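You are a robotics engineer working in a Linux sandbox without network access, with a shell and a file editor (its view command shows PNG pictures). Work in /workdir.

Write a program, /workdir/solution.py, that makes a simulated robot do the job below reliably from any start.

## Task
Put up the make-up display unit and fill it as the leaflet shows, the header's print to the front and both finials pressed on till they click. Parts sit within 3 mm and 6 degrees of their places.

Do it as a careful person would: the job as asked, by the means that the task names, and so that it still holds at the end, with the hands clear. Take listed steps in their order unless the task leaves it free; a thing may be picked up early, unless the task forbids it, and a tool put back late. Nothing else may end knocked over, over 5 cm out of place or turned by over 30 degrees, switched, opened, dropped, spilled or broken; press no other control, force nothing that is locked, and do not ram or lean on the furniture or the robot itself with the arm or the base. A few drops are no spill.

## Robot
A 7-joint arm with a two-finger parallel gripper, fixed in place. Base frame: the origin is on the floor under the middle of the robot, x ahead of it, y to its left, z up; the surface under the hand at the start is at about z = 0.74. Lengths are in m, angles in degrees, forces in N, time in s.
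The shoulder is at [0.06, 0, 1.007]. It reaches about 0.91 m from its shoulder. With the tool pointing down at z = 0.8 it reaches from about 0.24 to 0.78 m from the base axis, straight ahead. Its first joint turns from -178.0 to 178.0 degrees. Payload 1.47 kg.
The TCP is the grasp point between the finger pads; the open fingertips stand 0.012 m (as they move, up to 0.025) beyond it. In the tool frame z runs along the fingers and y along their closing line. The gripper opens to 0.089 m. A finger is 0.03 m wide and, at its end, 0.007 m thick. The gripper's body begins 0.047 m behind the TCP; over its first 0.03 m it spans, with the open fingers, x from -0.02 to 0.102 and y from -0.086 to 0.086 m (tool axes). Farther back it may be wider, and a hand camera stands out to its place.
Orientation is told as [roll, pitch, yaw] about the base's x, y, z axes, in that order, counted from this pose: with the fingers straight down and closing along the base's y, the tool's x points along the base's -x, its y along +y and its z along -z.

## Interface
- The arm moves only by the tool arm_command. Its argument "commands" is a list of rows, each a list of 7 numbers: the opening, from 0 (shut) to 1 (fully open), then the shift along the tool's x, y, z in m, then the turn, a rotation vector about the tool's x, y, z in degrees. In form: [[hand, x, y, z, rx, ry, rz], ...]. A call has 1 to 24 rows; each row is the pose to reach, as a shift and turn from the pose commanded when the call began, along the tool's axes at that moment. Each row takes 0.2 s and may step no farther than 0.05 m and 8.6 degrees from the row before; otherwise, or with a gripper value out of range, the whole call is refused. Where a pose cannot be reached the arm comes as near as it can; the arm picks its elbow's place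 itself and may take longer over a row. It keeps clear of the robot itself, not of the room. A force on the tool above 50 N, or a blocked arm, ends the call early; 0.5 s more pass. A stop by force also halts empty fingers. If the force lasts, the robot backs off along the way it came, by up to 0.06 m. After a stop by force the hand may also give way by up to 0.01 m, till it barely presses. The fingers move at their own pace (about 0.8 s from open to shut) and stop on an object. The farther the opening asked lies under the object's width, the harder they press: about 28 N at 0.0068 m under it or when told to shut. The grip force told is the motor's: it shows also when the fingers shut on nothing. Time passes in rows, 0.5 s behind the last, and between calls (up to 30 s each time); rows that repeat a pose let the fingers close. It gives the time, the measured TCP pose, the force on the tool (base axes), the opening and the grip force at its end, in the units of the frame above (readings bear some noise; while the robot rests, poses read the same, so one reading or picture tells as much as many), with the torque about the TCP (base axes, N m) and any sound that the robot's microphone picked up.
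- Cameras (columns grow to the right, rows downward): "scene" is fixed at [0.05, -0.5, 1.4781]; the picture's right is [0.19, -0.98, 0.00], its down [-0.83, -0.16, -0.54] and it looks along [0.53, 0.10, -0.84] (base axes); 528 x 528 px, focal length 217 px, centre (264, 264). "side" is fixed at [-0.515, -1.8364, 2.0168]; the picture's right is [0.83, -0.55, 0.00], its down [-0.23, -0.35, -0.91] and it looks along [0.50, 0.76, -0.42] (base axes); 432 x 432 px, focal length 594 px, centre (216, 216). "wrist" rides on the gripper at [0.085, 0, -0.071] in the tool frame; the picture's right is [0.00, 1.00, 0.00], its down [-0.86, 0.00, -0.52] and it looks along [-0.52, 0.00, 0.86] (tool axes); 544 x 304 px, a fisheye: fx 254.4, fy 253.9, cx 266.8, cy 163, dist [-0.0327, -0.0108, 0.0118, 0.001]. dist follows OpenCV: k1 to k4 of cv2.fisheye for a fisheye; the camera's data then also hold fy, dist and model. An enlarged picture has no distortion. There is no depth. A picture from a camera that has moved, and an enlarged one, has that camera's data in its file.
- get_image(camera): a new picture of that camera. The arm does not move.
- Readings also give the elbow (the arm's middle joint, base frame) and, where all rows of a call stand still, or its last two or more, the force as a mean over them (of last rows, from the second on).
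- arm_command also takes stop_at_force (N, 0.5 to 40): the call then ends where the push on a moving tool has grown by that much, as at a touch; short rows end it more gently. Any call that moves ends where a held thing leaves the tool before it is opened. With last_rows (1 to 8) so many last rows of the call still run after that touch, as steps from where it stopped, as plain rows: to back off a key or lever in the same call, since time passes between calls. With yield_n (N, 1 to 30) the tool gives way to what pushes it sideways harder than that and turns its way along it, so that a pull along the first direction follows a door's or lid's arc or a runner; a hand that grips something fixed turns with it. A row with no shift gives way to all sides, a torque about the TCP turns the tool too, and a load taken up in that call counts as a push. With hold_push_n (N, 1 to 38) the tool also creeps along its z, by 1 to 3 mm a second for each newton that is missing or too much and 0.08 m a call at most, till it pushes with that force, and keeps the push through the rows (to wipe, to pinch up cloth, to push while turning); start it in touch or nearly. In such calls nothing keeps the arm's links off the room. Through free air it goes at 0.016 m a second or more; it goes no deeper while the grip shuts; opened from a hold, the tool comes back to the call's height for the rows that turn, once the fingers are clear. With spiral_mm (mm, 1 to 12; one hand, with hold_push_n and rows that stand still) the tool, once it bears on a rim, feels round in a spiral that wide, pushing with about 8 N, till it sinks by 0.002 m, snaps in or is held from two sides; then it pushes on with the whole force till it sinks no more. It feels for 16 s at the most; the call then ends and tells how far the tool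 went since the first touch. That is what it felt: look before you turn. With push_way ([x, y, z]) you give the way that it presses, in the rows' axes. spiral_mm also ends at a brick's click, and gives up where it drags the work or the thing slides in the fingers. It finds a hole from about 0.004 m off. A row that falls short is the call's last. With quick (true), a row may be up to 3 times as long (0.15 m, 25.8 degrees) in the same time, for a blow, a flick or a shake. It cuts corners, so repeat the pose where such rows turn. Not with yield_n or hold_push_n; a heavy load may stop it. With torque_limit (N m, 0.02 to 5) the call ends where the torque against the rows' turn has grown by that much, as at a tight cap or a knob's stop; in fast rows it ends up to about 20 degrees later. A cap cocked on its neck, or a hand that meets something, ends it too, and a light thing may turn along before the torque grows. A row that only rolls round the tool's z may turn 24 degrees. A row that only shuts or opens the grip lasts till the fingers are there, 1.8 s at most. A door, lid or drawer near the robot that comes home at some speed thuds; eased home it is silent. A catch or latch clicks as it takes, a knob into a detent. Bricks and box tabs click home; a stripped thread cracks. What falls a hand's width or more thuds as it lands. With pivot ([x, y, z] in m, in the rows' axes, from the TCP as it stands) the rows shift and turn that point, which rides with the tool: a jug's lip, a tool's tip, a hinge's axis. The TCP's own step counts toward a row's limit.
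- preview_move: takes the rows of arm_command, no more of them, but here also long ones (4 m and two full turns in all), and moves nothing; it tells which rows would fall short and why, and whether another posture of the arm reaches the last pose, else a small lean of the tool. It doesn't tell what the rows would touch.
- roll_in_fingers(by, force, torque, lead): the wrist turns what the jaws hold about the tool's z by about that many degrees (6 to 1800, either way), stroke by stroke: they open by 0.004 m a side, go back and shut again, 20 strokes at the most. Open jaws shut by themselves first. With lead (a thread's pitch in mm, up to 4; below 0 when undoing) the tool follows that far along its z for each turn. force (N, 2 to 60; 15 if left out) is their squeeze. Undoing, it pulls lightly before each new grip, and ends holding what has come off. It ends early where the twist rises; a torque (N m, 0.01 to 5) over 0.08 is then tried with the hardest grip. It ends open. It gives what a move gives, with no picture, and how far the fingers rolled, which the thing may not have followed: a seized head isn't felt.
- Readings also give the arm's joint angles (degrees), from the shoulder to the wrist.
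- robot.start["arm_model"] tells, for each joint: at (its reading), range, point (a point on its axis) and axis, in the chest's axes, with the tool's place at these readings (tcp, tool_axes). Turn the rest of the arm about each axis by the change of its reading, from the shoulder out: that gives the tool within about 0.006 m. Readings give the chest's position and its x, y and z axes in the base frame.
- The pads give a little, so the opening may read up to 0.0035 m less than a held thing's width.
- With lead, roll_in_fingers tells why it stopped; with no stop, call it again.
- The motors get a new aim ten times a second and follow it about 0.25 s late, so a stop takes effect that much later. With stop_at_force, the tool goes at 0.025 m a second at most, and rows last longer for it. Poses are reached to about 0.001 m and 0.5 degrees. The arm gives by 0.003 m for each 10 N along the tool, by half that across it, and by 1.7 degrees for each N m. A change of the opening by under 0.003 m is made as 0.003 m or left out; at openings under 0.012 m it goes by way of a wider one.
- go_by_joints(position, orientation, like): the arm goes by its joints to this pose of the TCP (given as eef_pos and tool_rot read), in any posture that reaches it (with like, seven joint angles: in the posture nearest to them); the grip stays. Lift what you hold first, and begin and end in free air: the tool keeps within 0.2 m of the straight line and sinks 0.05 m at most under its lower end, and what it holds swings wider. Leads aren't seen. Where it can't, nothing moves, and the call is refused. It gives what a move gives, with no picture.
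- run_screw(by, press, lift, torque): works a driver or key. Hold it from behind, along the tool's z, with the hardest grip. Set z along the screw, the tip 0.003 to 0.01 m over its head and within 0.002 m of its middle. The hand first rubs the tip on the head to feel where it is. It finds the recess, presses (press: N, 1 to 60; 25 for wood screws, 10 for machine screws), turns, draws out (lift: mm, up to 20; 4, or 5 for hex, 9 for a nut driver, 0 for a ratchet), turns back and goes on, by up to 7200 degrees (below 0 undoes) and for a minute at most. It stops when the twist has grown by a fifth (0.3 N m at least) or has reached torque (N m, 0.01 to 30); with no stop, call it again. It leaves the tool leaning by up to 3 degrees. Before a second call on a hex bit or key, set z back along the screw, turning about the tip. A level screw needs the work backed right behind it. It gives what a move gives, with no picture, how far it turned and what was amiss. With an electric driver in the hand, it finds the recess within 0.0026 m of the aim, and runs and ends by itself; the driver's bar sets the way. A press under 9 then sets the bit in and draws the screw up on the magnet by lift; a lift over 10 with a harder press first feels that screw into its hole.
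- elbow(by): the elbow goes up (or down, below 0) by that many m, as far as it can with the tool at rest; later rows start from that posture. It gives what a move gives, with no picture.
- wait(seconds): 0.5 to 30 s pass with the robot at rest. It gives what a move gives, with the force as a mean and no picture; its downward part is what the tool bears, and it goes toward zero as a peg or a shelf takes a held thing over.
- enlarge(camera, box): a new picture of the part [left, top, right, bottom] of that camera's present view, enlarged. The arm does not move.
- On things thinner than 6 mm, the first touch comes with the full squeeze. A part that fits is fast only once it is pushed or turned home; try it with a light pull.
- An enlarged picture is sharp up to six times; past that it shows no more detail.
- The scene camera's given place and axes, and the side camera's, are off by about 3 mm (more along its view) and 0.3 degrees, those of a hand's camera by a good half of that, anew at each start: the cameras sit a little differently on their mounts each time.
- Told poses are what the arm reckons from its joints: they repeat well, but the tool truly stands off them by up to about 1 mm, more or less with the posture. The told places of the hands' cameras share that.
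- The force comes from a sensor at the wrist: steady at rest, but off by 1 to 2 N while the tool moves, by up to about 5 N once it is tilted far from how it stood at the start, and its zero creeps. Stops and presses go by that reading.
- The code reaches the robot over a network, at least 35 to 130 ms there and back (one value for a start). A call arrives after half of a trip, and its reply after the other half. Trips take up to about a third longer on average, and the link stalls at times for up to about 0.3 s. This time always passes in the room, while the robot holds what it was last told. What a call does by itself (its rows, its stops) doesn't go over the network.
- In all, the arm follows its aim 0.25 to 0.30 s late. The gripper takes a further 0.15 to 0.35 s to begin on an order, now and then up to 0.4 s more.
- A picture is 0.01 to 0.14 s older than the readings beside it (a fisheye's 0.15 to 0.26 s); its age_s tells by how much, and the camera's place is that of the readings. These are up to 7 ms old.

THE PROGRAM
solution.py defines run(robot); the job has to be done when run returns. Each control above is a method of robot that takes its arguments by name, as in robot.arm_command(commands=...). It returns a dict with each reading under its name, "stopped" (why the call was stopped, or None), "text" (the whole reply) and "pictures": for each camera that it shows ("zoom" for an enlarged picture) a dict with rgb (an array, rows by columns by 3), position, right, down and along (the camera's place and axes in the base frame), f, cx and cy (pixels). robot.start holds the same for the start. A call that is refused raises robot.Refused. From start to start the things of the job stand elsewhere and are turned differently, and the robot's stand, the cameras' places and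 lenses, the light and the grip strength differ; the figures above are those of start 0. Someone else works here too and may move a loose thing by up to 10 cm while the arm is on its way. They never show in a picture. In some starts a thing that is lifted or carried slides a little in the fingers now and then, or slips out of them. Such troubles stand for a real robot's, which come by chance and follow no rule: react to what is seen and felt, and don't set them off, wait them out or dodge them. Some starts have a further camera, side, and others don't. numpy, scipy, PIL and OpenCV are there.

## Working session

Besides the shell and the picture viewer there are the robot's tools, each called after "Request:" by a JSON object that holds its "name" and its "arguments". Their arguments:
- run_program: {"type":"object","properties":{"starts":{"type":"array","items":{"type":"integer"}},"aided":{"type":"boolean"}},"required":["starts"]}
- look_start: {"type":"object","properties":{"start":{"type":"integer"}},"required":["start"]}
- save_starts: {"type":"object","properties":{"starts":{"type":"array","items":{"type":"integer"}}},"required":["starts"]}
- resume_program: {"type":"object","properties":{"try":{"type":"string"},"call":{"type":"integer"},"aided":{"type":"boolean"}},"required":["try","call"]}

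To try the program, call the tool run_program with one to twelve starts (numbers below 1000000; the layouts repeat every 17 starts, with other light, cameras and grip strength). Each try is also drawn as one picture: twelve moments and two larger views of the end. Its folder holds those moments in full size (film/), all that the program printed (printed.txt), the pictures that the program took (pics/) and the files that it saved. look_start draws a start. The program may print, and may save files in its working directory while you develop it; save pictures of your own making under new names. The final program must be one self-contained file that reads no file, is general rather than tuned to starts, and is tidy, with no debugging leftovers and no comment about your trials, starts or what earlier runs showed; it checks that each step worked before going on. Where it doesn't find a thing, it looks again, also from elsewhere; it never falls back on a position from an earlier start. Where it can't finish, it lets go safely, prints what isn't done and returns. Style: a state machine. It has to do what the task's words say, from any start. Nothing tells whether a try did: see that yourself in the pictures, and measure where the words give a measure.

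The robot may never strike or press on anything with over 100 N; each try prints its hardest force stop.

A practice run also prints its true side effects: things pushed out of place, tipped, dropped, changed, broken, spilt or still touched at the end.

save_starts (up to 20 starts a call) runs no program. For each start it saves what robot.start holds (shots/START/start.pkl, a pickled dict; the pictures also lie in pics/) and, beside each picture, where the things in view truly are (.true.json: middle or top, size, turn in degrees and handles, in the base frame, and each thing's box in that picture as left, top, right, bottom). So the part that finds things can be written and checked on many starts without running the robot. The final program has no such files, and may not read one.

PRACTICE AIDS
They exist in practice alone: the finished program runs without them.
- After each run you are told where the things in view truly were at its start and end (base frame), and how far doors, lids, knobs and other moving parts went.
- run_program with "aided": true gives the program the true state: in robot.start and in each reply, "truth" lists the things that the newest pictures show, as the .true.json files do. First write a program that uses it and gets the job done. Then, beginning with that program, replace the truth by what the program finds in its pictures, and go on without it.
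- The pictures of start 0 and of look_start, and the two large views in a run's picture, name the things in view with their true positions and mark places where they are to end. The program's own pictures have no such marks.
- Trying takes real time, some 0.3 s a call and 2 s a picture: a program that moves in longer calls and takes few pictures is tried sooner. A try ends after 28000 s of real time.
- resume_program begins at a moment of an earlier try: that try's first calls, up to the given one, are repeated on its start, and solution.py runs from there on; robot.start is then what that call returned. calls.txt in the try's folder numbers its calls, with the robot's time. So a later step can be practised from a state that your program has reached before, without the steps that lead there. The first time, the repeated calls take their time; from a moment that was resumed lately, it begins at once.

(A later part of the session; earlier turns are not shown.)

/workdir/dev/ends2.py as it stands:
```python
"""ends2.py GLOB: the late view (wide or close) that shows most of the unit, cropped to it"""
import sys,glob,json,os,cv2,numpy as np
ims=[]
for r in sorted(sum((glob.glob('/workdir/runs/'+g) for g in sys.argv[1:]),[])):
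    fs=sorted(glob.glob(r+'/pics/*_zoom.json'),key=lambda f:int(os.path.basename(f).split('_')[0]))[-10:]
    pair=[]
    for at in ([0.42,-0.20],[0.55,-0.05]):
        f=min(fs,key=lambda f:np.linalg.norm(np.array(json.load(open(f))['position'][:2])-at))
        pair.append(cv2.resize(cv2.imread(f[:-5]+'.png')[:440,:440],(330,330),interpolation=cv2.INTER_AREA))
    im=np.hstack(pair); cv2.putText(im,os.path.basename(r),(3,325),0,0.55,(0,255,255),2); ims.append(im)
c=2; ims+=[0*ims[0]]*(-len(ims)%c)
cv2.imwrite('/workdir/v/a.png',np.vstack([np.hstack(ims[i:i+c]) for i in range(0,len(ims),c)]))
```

Request:
{"name": "run_program", "arguments": {"starts": [123457,234568,456789,777123,865432,987654]}}

```text
start 123457: the program ran to its end; ended at 706 s after 503 calls; force stops 0; side effects: none; picture: runs/068_start123457/film.png
truly, at the start (base frame, m): tester unit base middle [0.669, -0.029, 0.763], turned -90.0 degrees; lipstick rail middle [0.527, 0.272, 0.764], turned -145.0 degrees; beige tester lipstick middle [0.609, 0.402, 0.785], turned 71.0 degrees; pink tester lipstick middle [0.657, 0.328, 0.785], turned -141.0 degrees; orange tester lipstick middle [0.659, 0.17, 0.785], turned 6.0 degrees; red tester lipstick middle [0.458, 0.417, 0.749], turned -99.0 degrees; purple tester lipstick middle [0.686, 0.28, 0.785], turned 82.0 degrees; brown tester lipstick middle [0.696, 0.396, 0.785], turned 62.0 degrees; pink shadow pot middle [0.643, -0.295, 0.76], turned 9.0 degrees; gold shadow pot middle [0.519, -0.202, 0.76], turned 120.0 degrees; teal shadow pot middle [0.508, -0.392, 0.758], turned -90.0 degrees; purple shadow pot middle [0.567, -0.276, 0.76], turned -90.0 degrees; light foundation bottle middle [0.619, -0.353, 0.792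], turned -35.0 degrees; dark foundation bottle middle [0.589, -0.223, 0.792], turned 116.0 degrees; grooved post middle [0.657, -0.21, 0.818], turned -90.0 degrees; grooved post middle [0.657, -0.41, 0.818], turned -90.0 degrees
truly, at the end (base frame, m): tester unit base middle [0.669, -0.029, 0.763], turned -90.0 degrees; lipstick rail middle [0.666, -0.03, 0.769], turned 90.0 degrees; beige tester lipstick middle [0.666, 0.04, 0.798], turned 0.0 degrees; pink tester lipstick middle [0.665, 0.012, 0.798], turned -90.0 degrees; orange tester lipstick middle [0.666, -0.016, 0.798], turned -90.0 degrees; red tester lipstick middle [0.666, -0.044, 0.798], turned -90.0 degrees; purple tester lipstick middle [0.666, -0.072, 0.798], turned 90.0 degrees; brown tester lipstick middle [0.665, -0.1, 0.798], turned 90.0 degrees; pink shadow pot middle [0.605, 0.061, 0.766], turned 124.0 degrees; gold shadow pot middle [0.605, 0.0, 0.766], turned 139.0 degrees; teal shadow pot middle [0.606, -0.06, 0.766], turned -90.0 degrees; purple shadow pot middle [0.606, -0.12, 0.766], turned -59.0 degrees; light foundation bottle middle [0.665, 0.08, 0.797], turned 71.0 degrees; dark foundation bottle middle [0.666, -0.14, 0.797], turned 56.0 degrees; grooved post middle [0.737, 0.076, 0.823], turned -90.0 degrees; grooved post middle [0.738, -0.134, 0.823], turned -90.0 degrees
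The display unit is up and filled.

start 234568: the program ran to its end; ended at 680 s after 492 calls; force stops 0; side effects: none; picture: runs/068_start234568/film.png
truly, at the start (base frame, m): tester unit base middle [0.532, -0.12, 0.763], turned -90.0 degrees; lipstick rail middle [0.407, 0.247, 0.763], turned -127.0 degrees; beige tester lipstick middle [0.695, 0.143, 0.749], turned -66.0 degrees; pink tester lipstick middle [0.532, 0.221, 0.785], turned -18.0 degrees; orange tester lipstick middle [0.649, 0.319, 0.785], turned -164.0 degrees; red tester lipstick middle [0.52, 0.303, 0.785], turned -177.0 degrees; purple tester lipstick middle [0.574, 0.287, 0.785], turned 45.0 degrees; brown tester lipstick middle [0.503, 0.269, 0.785], turned -25.0 degrees; pink shadow pot middle [0.387, -0.333, 0.752], turned -24.0 degrees; gold shadow pot middle [0.456, -0.309, 0.76], turned 112.0 degrees; teal shadow pot middle [0.49, -0.52, 0.76], turned -87.0 degrees; purple shadow pot middle [0.483, -0.385, 0.76], turned -87.0 degrees; light foundation bottle middle [0.58, -0.391, 0.792], turned 78.0 degrees; dark foundation bottle middle [0.473, -0.445, 0.792], turned -59.0 degrees; grooved post middle [0.569, -0.314, 0.818], turned -87.0 degrees; grooved post middle [0.58, -0.514, 0.818], turned -87.0 degrees
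truly, at the end (base frame, m): tester unit base middle [0.532, -0.12, 0.763], turned -90.0 degrees; lipstick rail middle [0.529, -0.121, 0.769], turned 90.0 degrees; beige tester lipstick middle [0.529, -0.051, 0.798], turned -89.0 degrees; pink tester lipstick middle [0.529, -0.079, 0.798], turned 0.0 degrees; orange tester lipstick middle [0.529, -0.107, 0.798], turned 90.0 degrees; red tester lipstick middle [0.529, -0.135, 0.798], turned -1.0 degrees; purple tester lipstick middle [0.529, -0.163, 0.798], turned -90.0 degrees; brown tester lipstick middle [0.529, -0.191, 0.798], turned -180.0 degrees; pink shadow pot middle [0.469, -0.03, 0.766], turned 15.0 degrees; gold shadow pot middle [0.468, -0.09, 0.766], turned 139.0 degrees; teal shadow pot middle [0.469, -0.15, 0.766], turned 180.0 degrees; purple shadow pot middle [0.469, -0.21, 0.766], turned 162.0 degrees; light foundation bottle middle [0.529, -0.009, 0.797], turned 32.0 degrees; dark foundation bottle middle [0.528, -0.23, 0.797], turned -93.0 degrees; grooved post middle [0.6, -0.015, 0.823], turned -90.0 degrees; grooved post middle [0.6, -0.225, 0.823], turned -90.0 degrees
The display unit is up and filled.

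start 456789: the program ran to its end; ended at 824 s after 593 calls; force stops 0; side effects: none; picture: runs/068_start456789/film.png
truly, at the start (base frame, m): tester unit base middle [0.537, -0.12, 0.763], turned -91.0 degrees; lipstick rail middle [0.457, 0.201, 0.764], turned -92.0 degrees; beige tester lipstick middle [0.362, 0.104, 0.749], turned 110.0 degrees; pink tester lipstick middle [0.643, 0.044, 0.785], turned -148.0 degrees; orange tester lipstick middle [0.564, 0.364, 0.749], turned 13.0 degrees; red tester lipstick middle [0.363, 0.188, 0.749], turned 88.0 degrees; purple tester lipstick middle [0.505, 0.22, 0.785], turned 99.0 degrees; brown tester lipstick middle [0.626, 0.207, 0.785], turned 151.0 degrees; pink shadow pot middle [0.54, -0.458, 0.76], turned 61.0 degrees; gold shadow pot middle [0.482, -0.306, 0.76], turned -92.0 degrees; teal shadow pot middle [0.467, -0.477, 0.76], turned -177.0 degrees; purple shadow pot middle [0.419, -0.367, 0.757], turned 163.0 degrees; light foundation bottle middle [0.512, -0.378, 0.792], turned -23.0 degrees; dark foundation bottle middle [0.583, -0.402, 0.792], turned 158.0 degrees; grooved post middle [0.572, -0.31, 0.818], turned -92.0 degrees; grooved post middle [0.567, -0.51, 0.818], turned -92.0 degrees
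truly, at the end (base frame, m): tester unit base middle [0.537, -0.12, 0.763], turned -91.0 degrees; lipstick rail middle [0.534, -0.12, 0.769], turned 89.0 degrees; beige tester lipstick middle [0.535, -0.05, 0.798], turned 90.0 degrees; pink tester lipstick middle [0.535, -0.078, 0.798], turned 179.0 degrees; orange tester lipstick middle [0.534, -0.106, 0.798], turned -91.0 degrees; red tester lipstick middle [0.534, -0.135, 0.798], turned -91.0 degrees; purple tester lipstick middle [0.533, -0.162, 0.798], turned 89.0 degrees; brown tester lipstick middle [0.533, -0.19, 0.798], turned -1.0 degrees; pink shadow pot middle [0.475, -0.029, 0.766], turned 151.0 degrees; gold shadow pot middle [0.474, -0.088, 0.766], turned -30.0 degrees; teal shadow pot middle [0.473, -0.148, 0.766], turned 84.0 degrees; purple shadow pot middle [0.471, -0.209, 0.766], turned 33.0 degrees; light foundation bottle middle [0.535, -0.009, 0.797], turned -69.0 degrees; dark foundation bottle middle [0.531, -0.229, 0.797], turned 125.0 degrees; grooved post middle [0.607, -0.016, 0.823], turned -91.0 degrees; grooved post middle [0.603, -0.226, 0.823], turned -91.0 degrees
The display unit is up and filled.

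start 777123: the program ran to its end; ended at 913 s after 662 calls; force stops 0; side effects: none; picture: runs/068_start777123/film.png
truly, at the start (base frame, m): tester unit base middle [0.532, -0.12, 0.763], turned -90.0 degrees; lipstick rail middle [0.407, 0.247, 0.763], turned -127.0 degrees; beige tester lipstick middle [0.695, 0.143, 0.749], turned -66.0 degrees; pink tester lipstick middle [0.532, 0.221, 0.785], turned -18.0 degrees; orange tester lipstick middle [0.649, 0.319, 0.785], turned -164.0 degrees; red tester lipstick middle [0.52, 0.303, 0.785], turned -177.0 degrees; purple tester lipstick middle [0.574, 0.287, 0.785], turned 45.0 degrees; brown tester lipstick middle [0.503, 0.269, 0.785], turned -25.0 degrees; pink shadow pot middle [0.387, -0.333, 0.752], turned -24.0 degrees; gold shadow pot middle [0.456, -0.309, 0.76], turned 111.0 degrees; teal shadow pot middle [0.49, -0.52, 0.76], turned -87.0 degrees; purple shadow pot middle [0.483, -0.385, 0.76], turned -87.0 degrees; light foundation bottle middle [0.58, -0.391, 0.792], turned 77.0 degrees; dark foundation bottle middle [0.473, -0.445, 0.792], turned -59.0 degrees; grooved post middle [0.569, -0.314, 0.818], turned -87.0 degrees; grooved post middle [0.579, -0.514, 0.818], turned -87.0 degrees
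truly, at the end (base frame, m): tester unit base middle [0.532, -0.12, 0.763], turned -90.0 degrees; lipstick rail middle [0.529, -0.121, 0.769], turned 90.0 degrees; beige tester lipstick middle [0.529, -0.051, 0.798], turned 180.0 degrees; pink tester lipstick middle [0.529, -0.079, 0.798], turned 0.0 degrees; orange tester lipstick middle [0.529, -0.107, 0.798], turned 0.0 degrees; red tester lipstick middle [0.529, -0.135, 0.798], turned 90.0 degrees; purple tester lipstick middle [0.529, -0.163, 0.798], turned 90.0 degrees; brown tester lipstick middle [0.529, -0.191, 0.798], turned -90.0 degrees; pink shadow pot middle [0.468, -0.03, 0.766], turned 28.0 degrees; gold shadow pot middle [0.469, -0.09, 0.766], turned 142.0 degrees; teal shadow pot middle [0.469, -0.15, 0.766], turned 179.0 degrees; purple shadow pot middle [0.468, -0.211, 0.766], turned 169.0 degrees; light foundation bottle middle [0.529, -0.01, 0.797], turned 38.0 degrees; dark foundation bottle middle [0.528, -0.23, 0.797], turned -85.0 degrees; grooved post middle [0.6, -0.015, 0.823], turned -90.0 degrees; grooved post middle [0.6, -0.225, 0.823], turned -90.0 degrees
carry: the arm didn't get where it should (stopped in row 4: the held thing left the tool; the commanded pose is now the measured one)
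carry: the arm didn't get where it should (stopped in row 12: the held thing left the tool; the commanded pose is now the measured one)
carry: the arm didn't get where it should (stopped in row 9: the held thing left the tool; the commanded pose is now the measured one)
The display unit is up and filled.

start 865432: the program ran to its end; ended at 776 s after 576 calls; force stops 0; side effects: none; picture: runs/068_start865432/film.png
truly, at the start (base frame, m): tester unit base middle [0.482, -0.07, 0.763], turned -90.0 degrees; lipstick rail middle [0.529, 0.227, 0.764], turned 1.0 degrees; beige tester lipstick middle [0.58, 0.103, 0.785], turned -39.0 degrees; pink tester lipstick middle [0.376, 0.242, 0.785], turned 10.0 degrees; orange tester lipstick middle [0.422, 0.369, 0.777], turned 100.0 degrees; red tester lipstick middle [0.541, 0.108, 0.785], turned 147.0 degrees; purple tester lipstick middle [0.317, 0.164, 0.749], turned 4.0 degrees; brown tester lipstick middle [0.635, 0.162, 0.749], turned 10.0 degrees; pink shadow pot middle [0.379, -0.404, 0.758], turned 87.0 degrees; gold shadow pot middle [0.602, -0.507, 0.758], turned -153.0 degrees; teal shadow pot middle [0.436, -0.463, 0.76], turned -91.0 degrees; purple shadow pot middle [0.449, -0.379, 0.76], turned 163.0 degrees; light foundation bottle middle [0.554, -0.327, 0.792], turned 5.0 degrees; dark foundation bottle middle [0.353, -0.314, 0.784], turned -163.0 degrees; grooved post middle [0.528, -0.262, 0.818], turned -91.0 degrees; grooved post middle [0.526, -0.462, 0.818], turned -91.0 degrees
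truly, at the end (base frame, m): tester unit base middle [0.482, -0.07, 0.763], turned -90.0 degrees; lipstick rail middle [0.479, -0.071, 0.769], turned -90.0 degrees; beige tester lipstick middle [0.479, -0.001, 0.798], turned 0.0 degrees; pink tester lipstick middle [0.479, -0.029, 0.798], turned -90.0 degrees; orange tester lipstick middle [0.479, -0.057, 0.798], turned 0.0 degrees; red tester lipstick middle [0.479, -0.085, 0.798], turned 0.0 degrees; purple tester lipstick middle [0.478, -0.113, 0.798], turned 180.0 degrees; brown tester lipstick middle [0.479, -0.141, 0.798], turned 89.0 degrees; pink shadow pot middle [0.418, 0.02, 0.766], turned -93.0 degrees; gold shadow pot middle [0.419, -0.04, 0.766], turned -135.0 degrees; teal shadow pot middle [0.418, -0.101, 0.766], turned -41.0 degrees; purple shadow pot middle [0.419, -0.16, 0.766], turned -176.0 degrees; light foundation bottle middle [0.479, 0.039, 0.797], turned 105.0 degrees; dark foundation bottle middle [0.478, -0.18, 0.797], turned 172.0 degrees; grooved post middle [0.551, 0.034, 0.823], turned -90.0 degrees; grooved post middle [0.55, -0.176, 0.823], turned -90.0 degrees
The display unit is up and filled.

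start 987654: the program ran to its end; ended at 775 s after 553 calls; force stops 0; side effects: none; picture: runs/068_start987654/film.png
truly, at the start (base frame, m): tester unit base middle [0.54, -0.069, 0.763], turned -93.0 degrees; lipstick rail middle [0.468, 0.338, 0.764], turned 95.0 degrees; beige tester lipstick middle [0.607, 0.099, 0.785], turned -11.0 degrees; pink tester lipstick middle [0.532, 0.103, 0.785], turned -175.0 degrees; orange tester lipstick middle [0.348, 0.173, 0.749], turned 9.0 degrees; red tester lipstick middle [0.672, 0.347, 0.768], turned -81.0 degrees; purple tester lipstick middle [0.663, 0.257, 0.777], turned 128.0 degrees; brown tester lipstick middle [0.577, 0.134, 0.785], turned -2.0 degrees; pink shadow pot middle [0.39, -0.345, 0.752], turned -155.0 degrees; gold shadow pot middle [0.512, -0.256, 0.76], turned 162.0 degrees; teal shadow pot middle [0.525, -0.394, 0.76], turned 176.0 degrees; purple shadow pot middle [0.509, -0.321, 0.76], turned 180.0 degrees; light foundation bottle middle [0.453, -0.316, 0.792], turned 150.0 degrees; dark foundation bottle middle [0.59, -0.334, 0.792], turned -11.0 degrees; grooved post middle [0.557, -0.26, 0.818], turned -90.0 degrees; grooved post middle [0.557, -0.46, 0.818], turned -90.0 degrees
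truly, at the end (base frame, m): tester unit base middle [0.54, -0.069, 0.763], turned -93.0 degrees; lipstick rail middle [0.536, -0.069, 0.769], turned -93.0 degrees; beige tester lipstick middle [0.54, 0.0, 0.798], turned -3.0 degrees; pink tester lipstick middle [0.539, -0.028, 0.798], turned 177.0 degrees; orange tester lipstick middle [0.537, -0.056, 0.798], turned -3.0 degrees; red tester lipstick middle [0.536, -0.083, 0.798], turned -93.0 degrees; purple tester lipstick middle [0.535, -0.112, 0.798], turned 87.0 degrees; brown tester lipstick middle [0.533, -0.139, 0.798], turned -93.0 degrees; pink shadow pot middle [0.481, 0.024, 0.766], turned -114.0 degrees; gold shadow pot middle [0.478, -0.036, 0.766], turned -57.0 degrees; teal shadow pot middle [0.475, -0.096, 0.766], turned -86.0 degrees; purple shadow pot middle [0.472, -0.155, 0.766], turned -89.0 degrees; light foundation bottle middle [0.541, 0.042, 0.797], turned -105.0 degrees; dark foundation bottle middle [0.531, -0.179, 0.797], turned -62.0 degrees; grooved post middle [0.613, 0.033, 0.823], turned -93.0 degrees; grooved post middle [0.603, -0.177, 0.823], turned -93.0 degrees
The display unit is up and filled.
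```

```bash
cd /workdir && python3 dev/ends2.py '068*' && python3 - <<'EOF'
s=open('dev/meas_d.py').read()
a=s.index('T={'); b=s.index('}\nnom')
new='''T={
123457:"669 -29 -90 666 -30 666 40 665 12 666 -16 666 -44 666 -72 665 -100 605 61 605 0 606 -60 606 -120 665 80 666 -140 737 76 738 -134",
234568:"532 -120 -90 529 -121 529 -51 529 -79 529 -107 529 -135 529 -163 529 -191 469 -30 468 -90 469 -150 469 -210 529 -9 528 -230 600 -15 600 -225",
456789:"537 -120 -91 534 -120 535 -50 535 -78 534 -106 534 -135 533 -162 533 -190 475 -29 474 -88 473 -148 471 -209 535 -9 531 -229 607 -16 603 -226",
777123:"532 -120 -90 529 -121 529 -51 529 -79 529 -107 529 -135 529 -163 529 -191 468 -30 469 -90 469 -150 468 -211 529 -10 528 -230 600 -15 600 -225",
865432:"482 -70 -90 479 -71 479 -1 479 -29 479 -57 479 -85 478 -113 479 -141 418 20 419 -40 418 -101 419 -160 479 39 478 -180 551 34 550 -176",
987654:"540 -69 -93 536 -69 540 0 539 -28 537 -56 536 -83 535 -112 533 -139 481 24 478 -36 475 -96 472 -155 541 42 531 -179 613 33 603 -177",
'''
exec(s[:a]+new+s[b:])
EOF
cat runs/06[5678]*/printed.txt | sed 's/row [0-9]*/row N/' | sort | uniq -c; grep -l "left the tool" runs/06[5678]*/printed.txt | wc -l; for d in runs/068*; do cmp $d/solution.py solution.py; done; cmp solution.py dev/final_d.py && echo final
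```

```text
(0, -4) [(-70.0, 0), (-42.0, 0), (-14.0, 0), (14.0, 0), (42.0, 0), (70.0, 0)] [(-90, -64), (-30, -64), (30, -64), (90, -64)] [(-110, -4), (110, -4)] [(-105, 68), (105, 68)] [0.    0.    0.023]
123457 worst offset 1.2 mm
234568 worst offset 1.2 mm
456789 worst offset 1.4 mm
777123 worst offset 1.2 mm
865432 worst offset 1.3 mm
987654 worst offset 1.5 mm
     24 The display unit is up and filled.
      1 approach: the right finial isn't where it was
      1 carry: the arm didn't get where it should (it fell short)
     11 carry: the arm didn't get where it should (stopped in row N: the held thing left the tool; the commanded pose is now the measured one)
      1 grasp: the fingers didn't close on the rail
7
final
```

View /workdir/v/a.png

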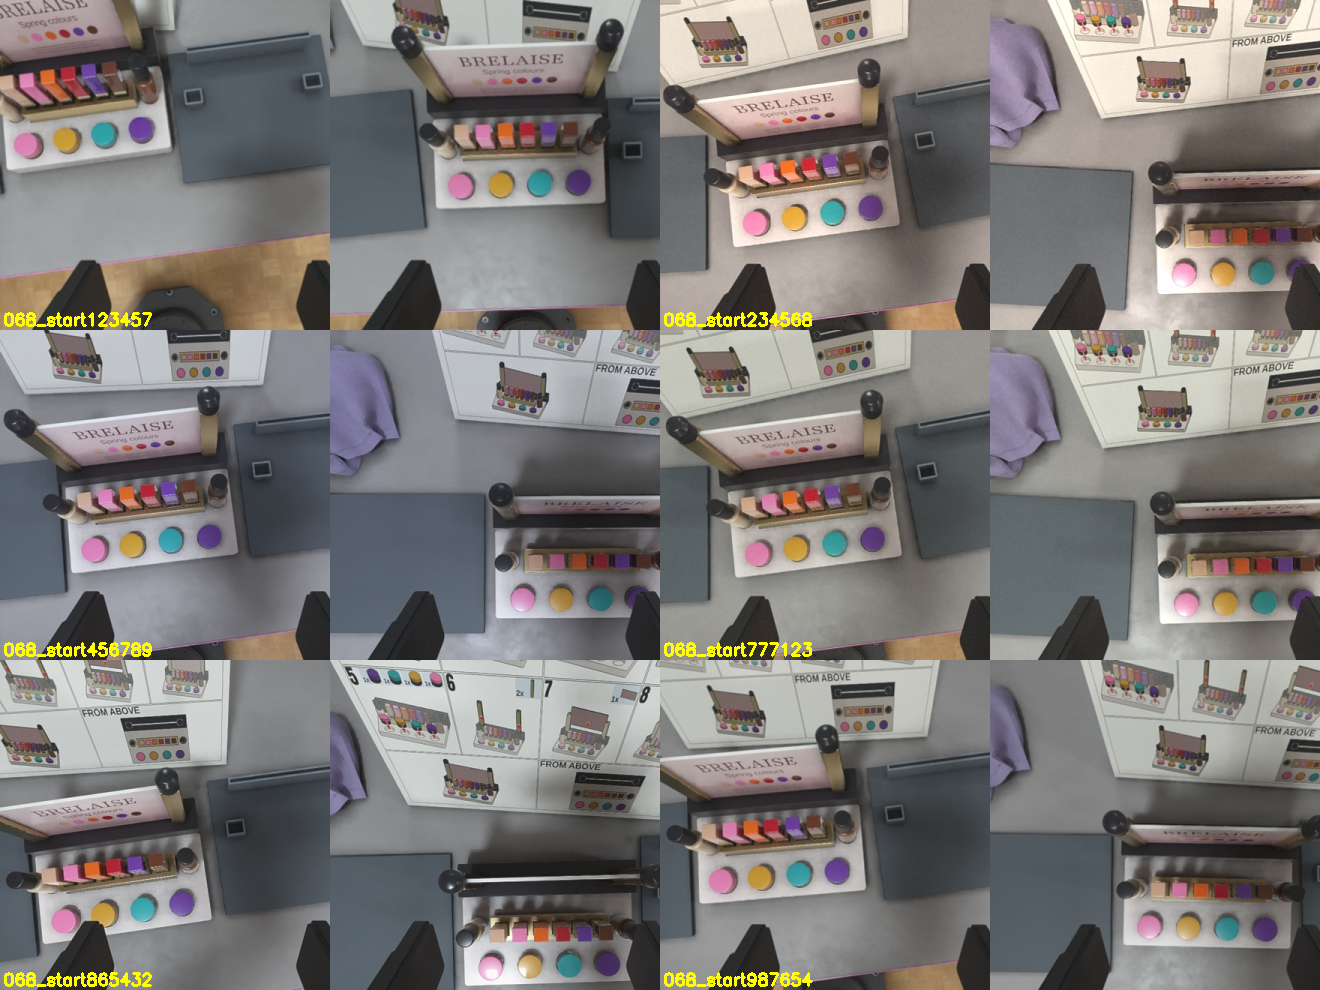

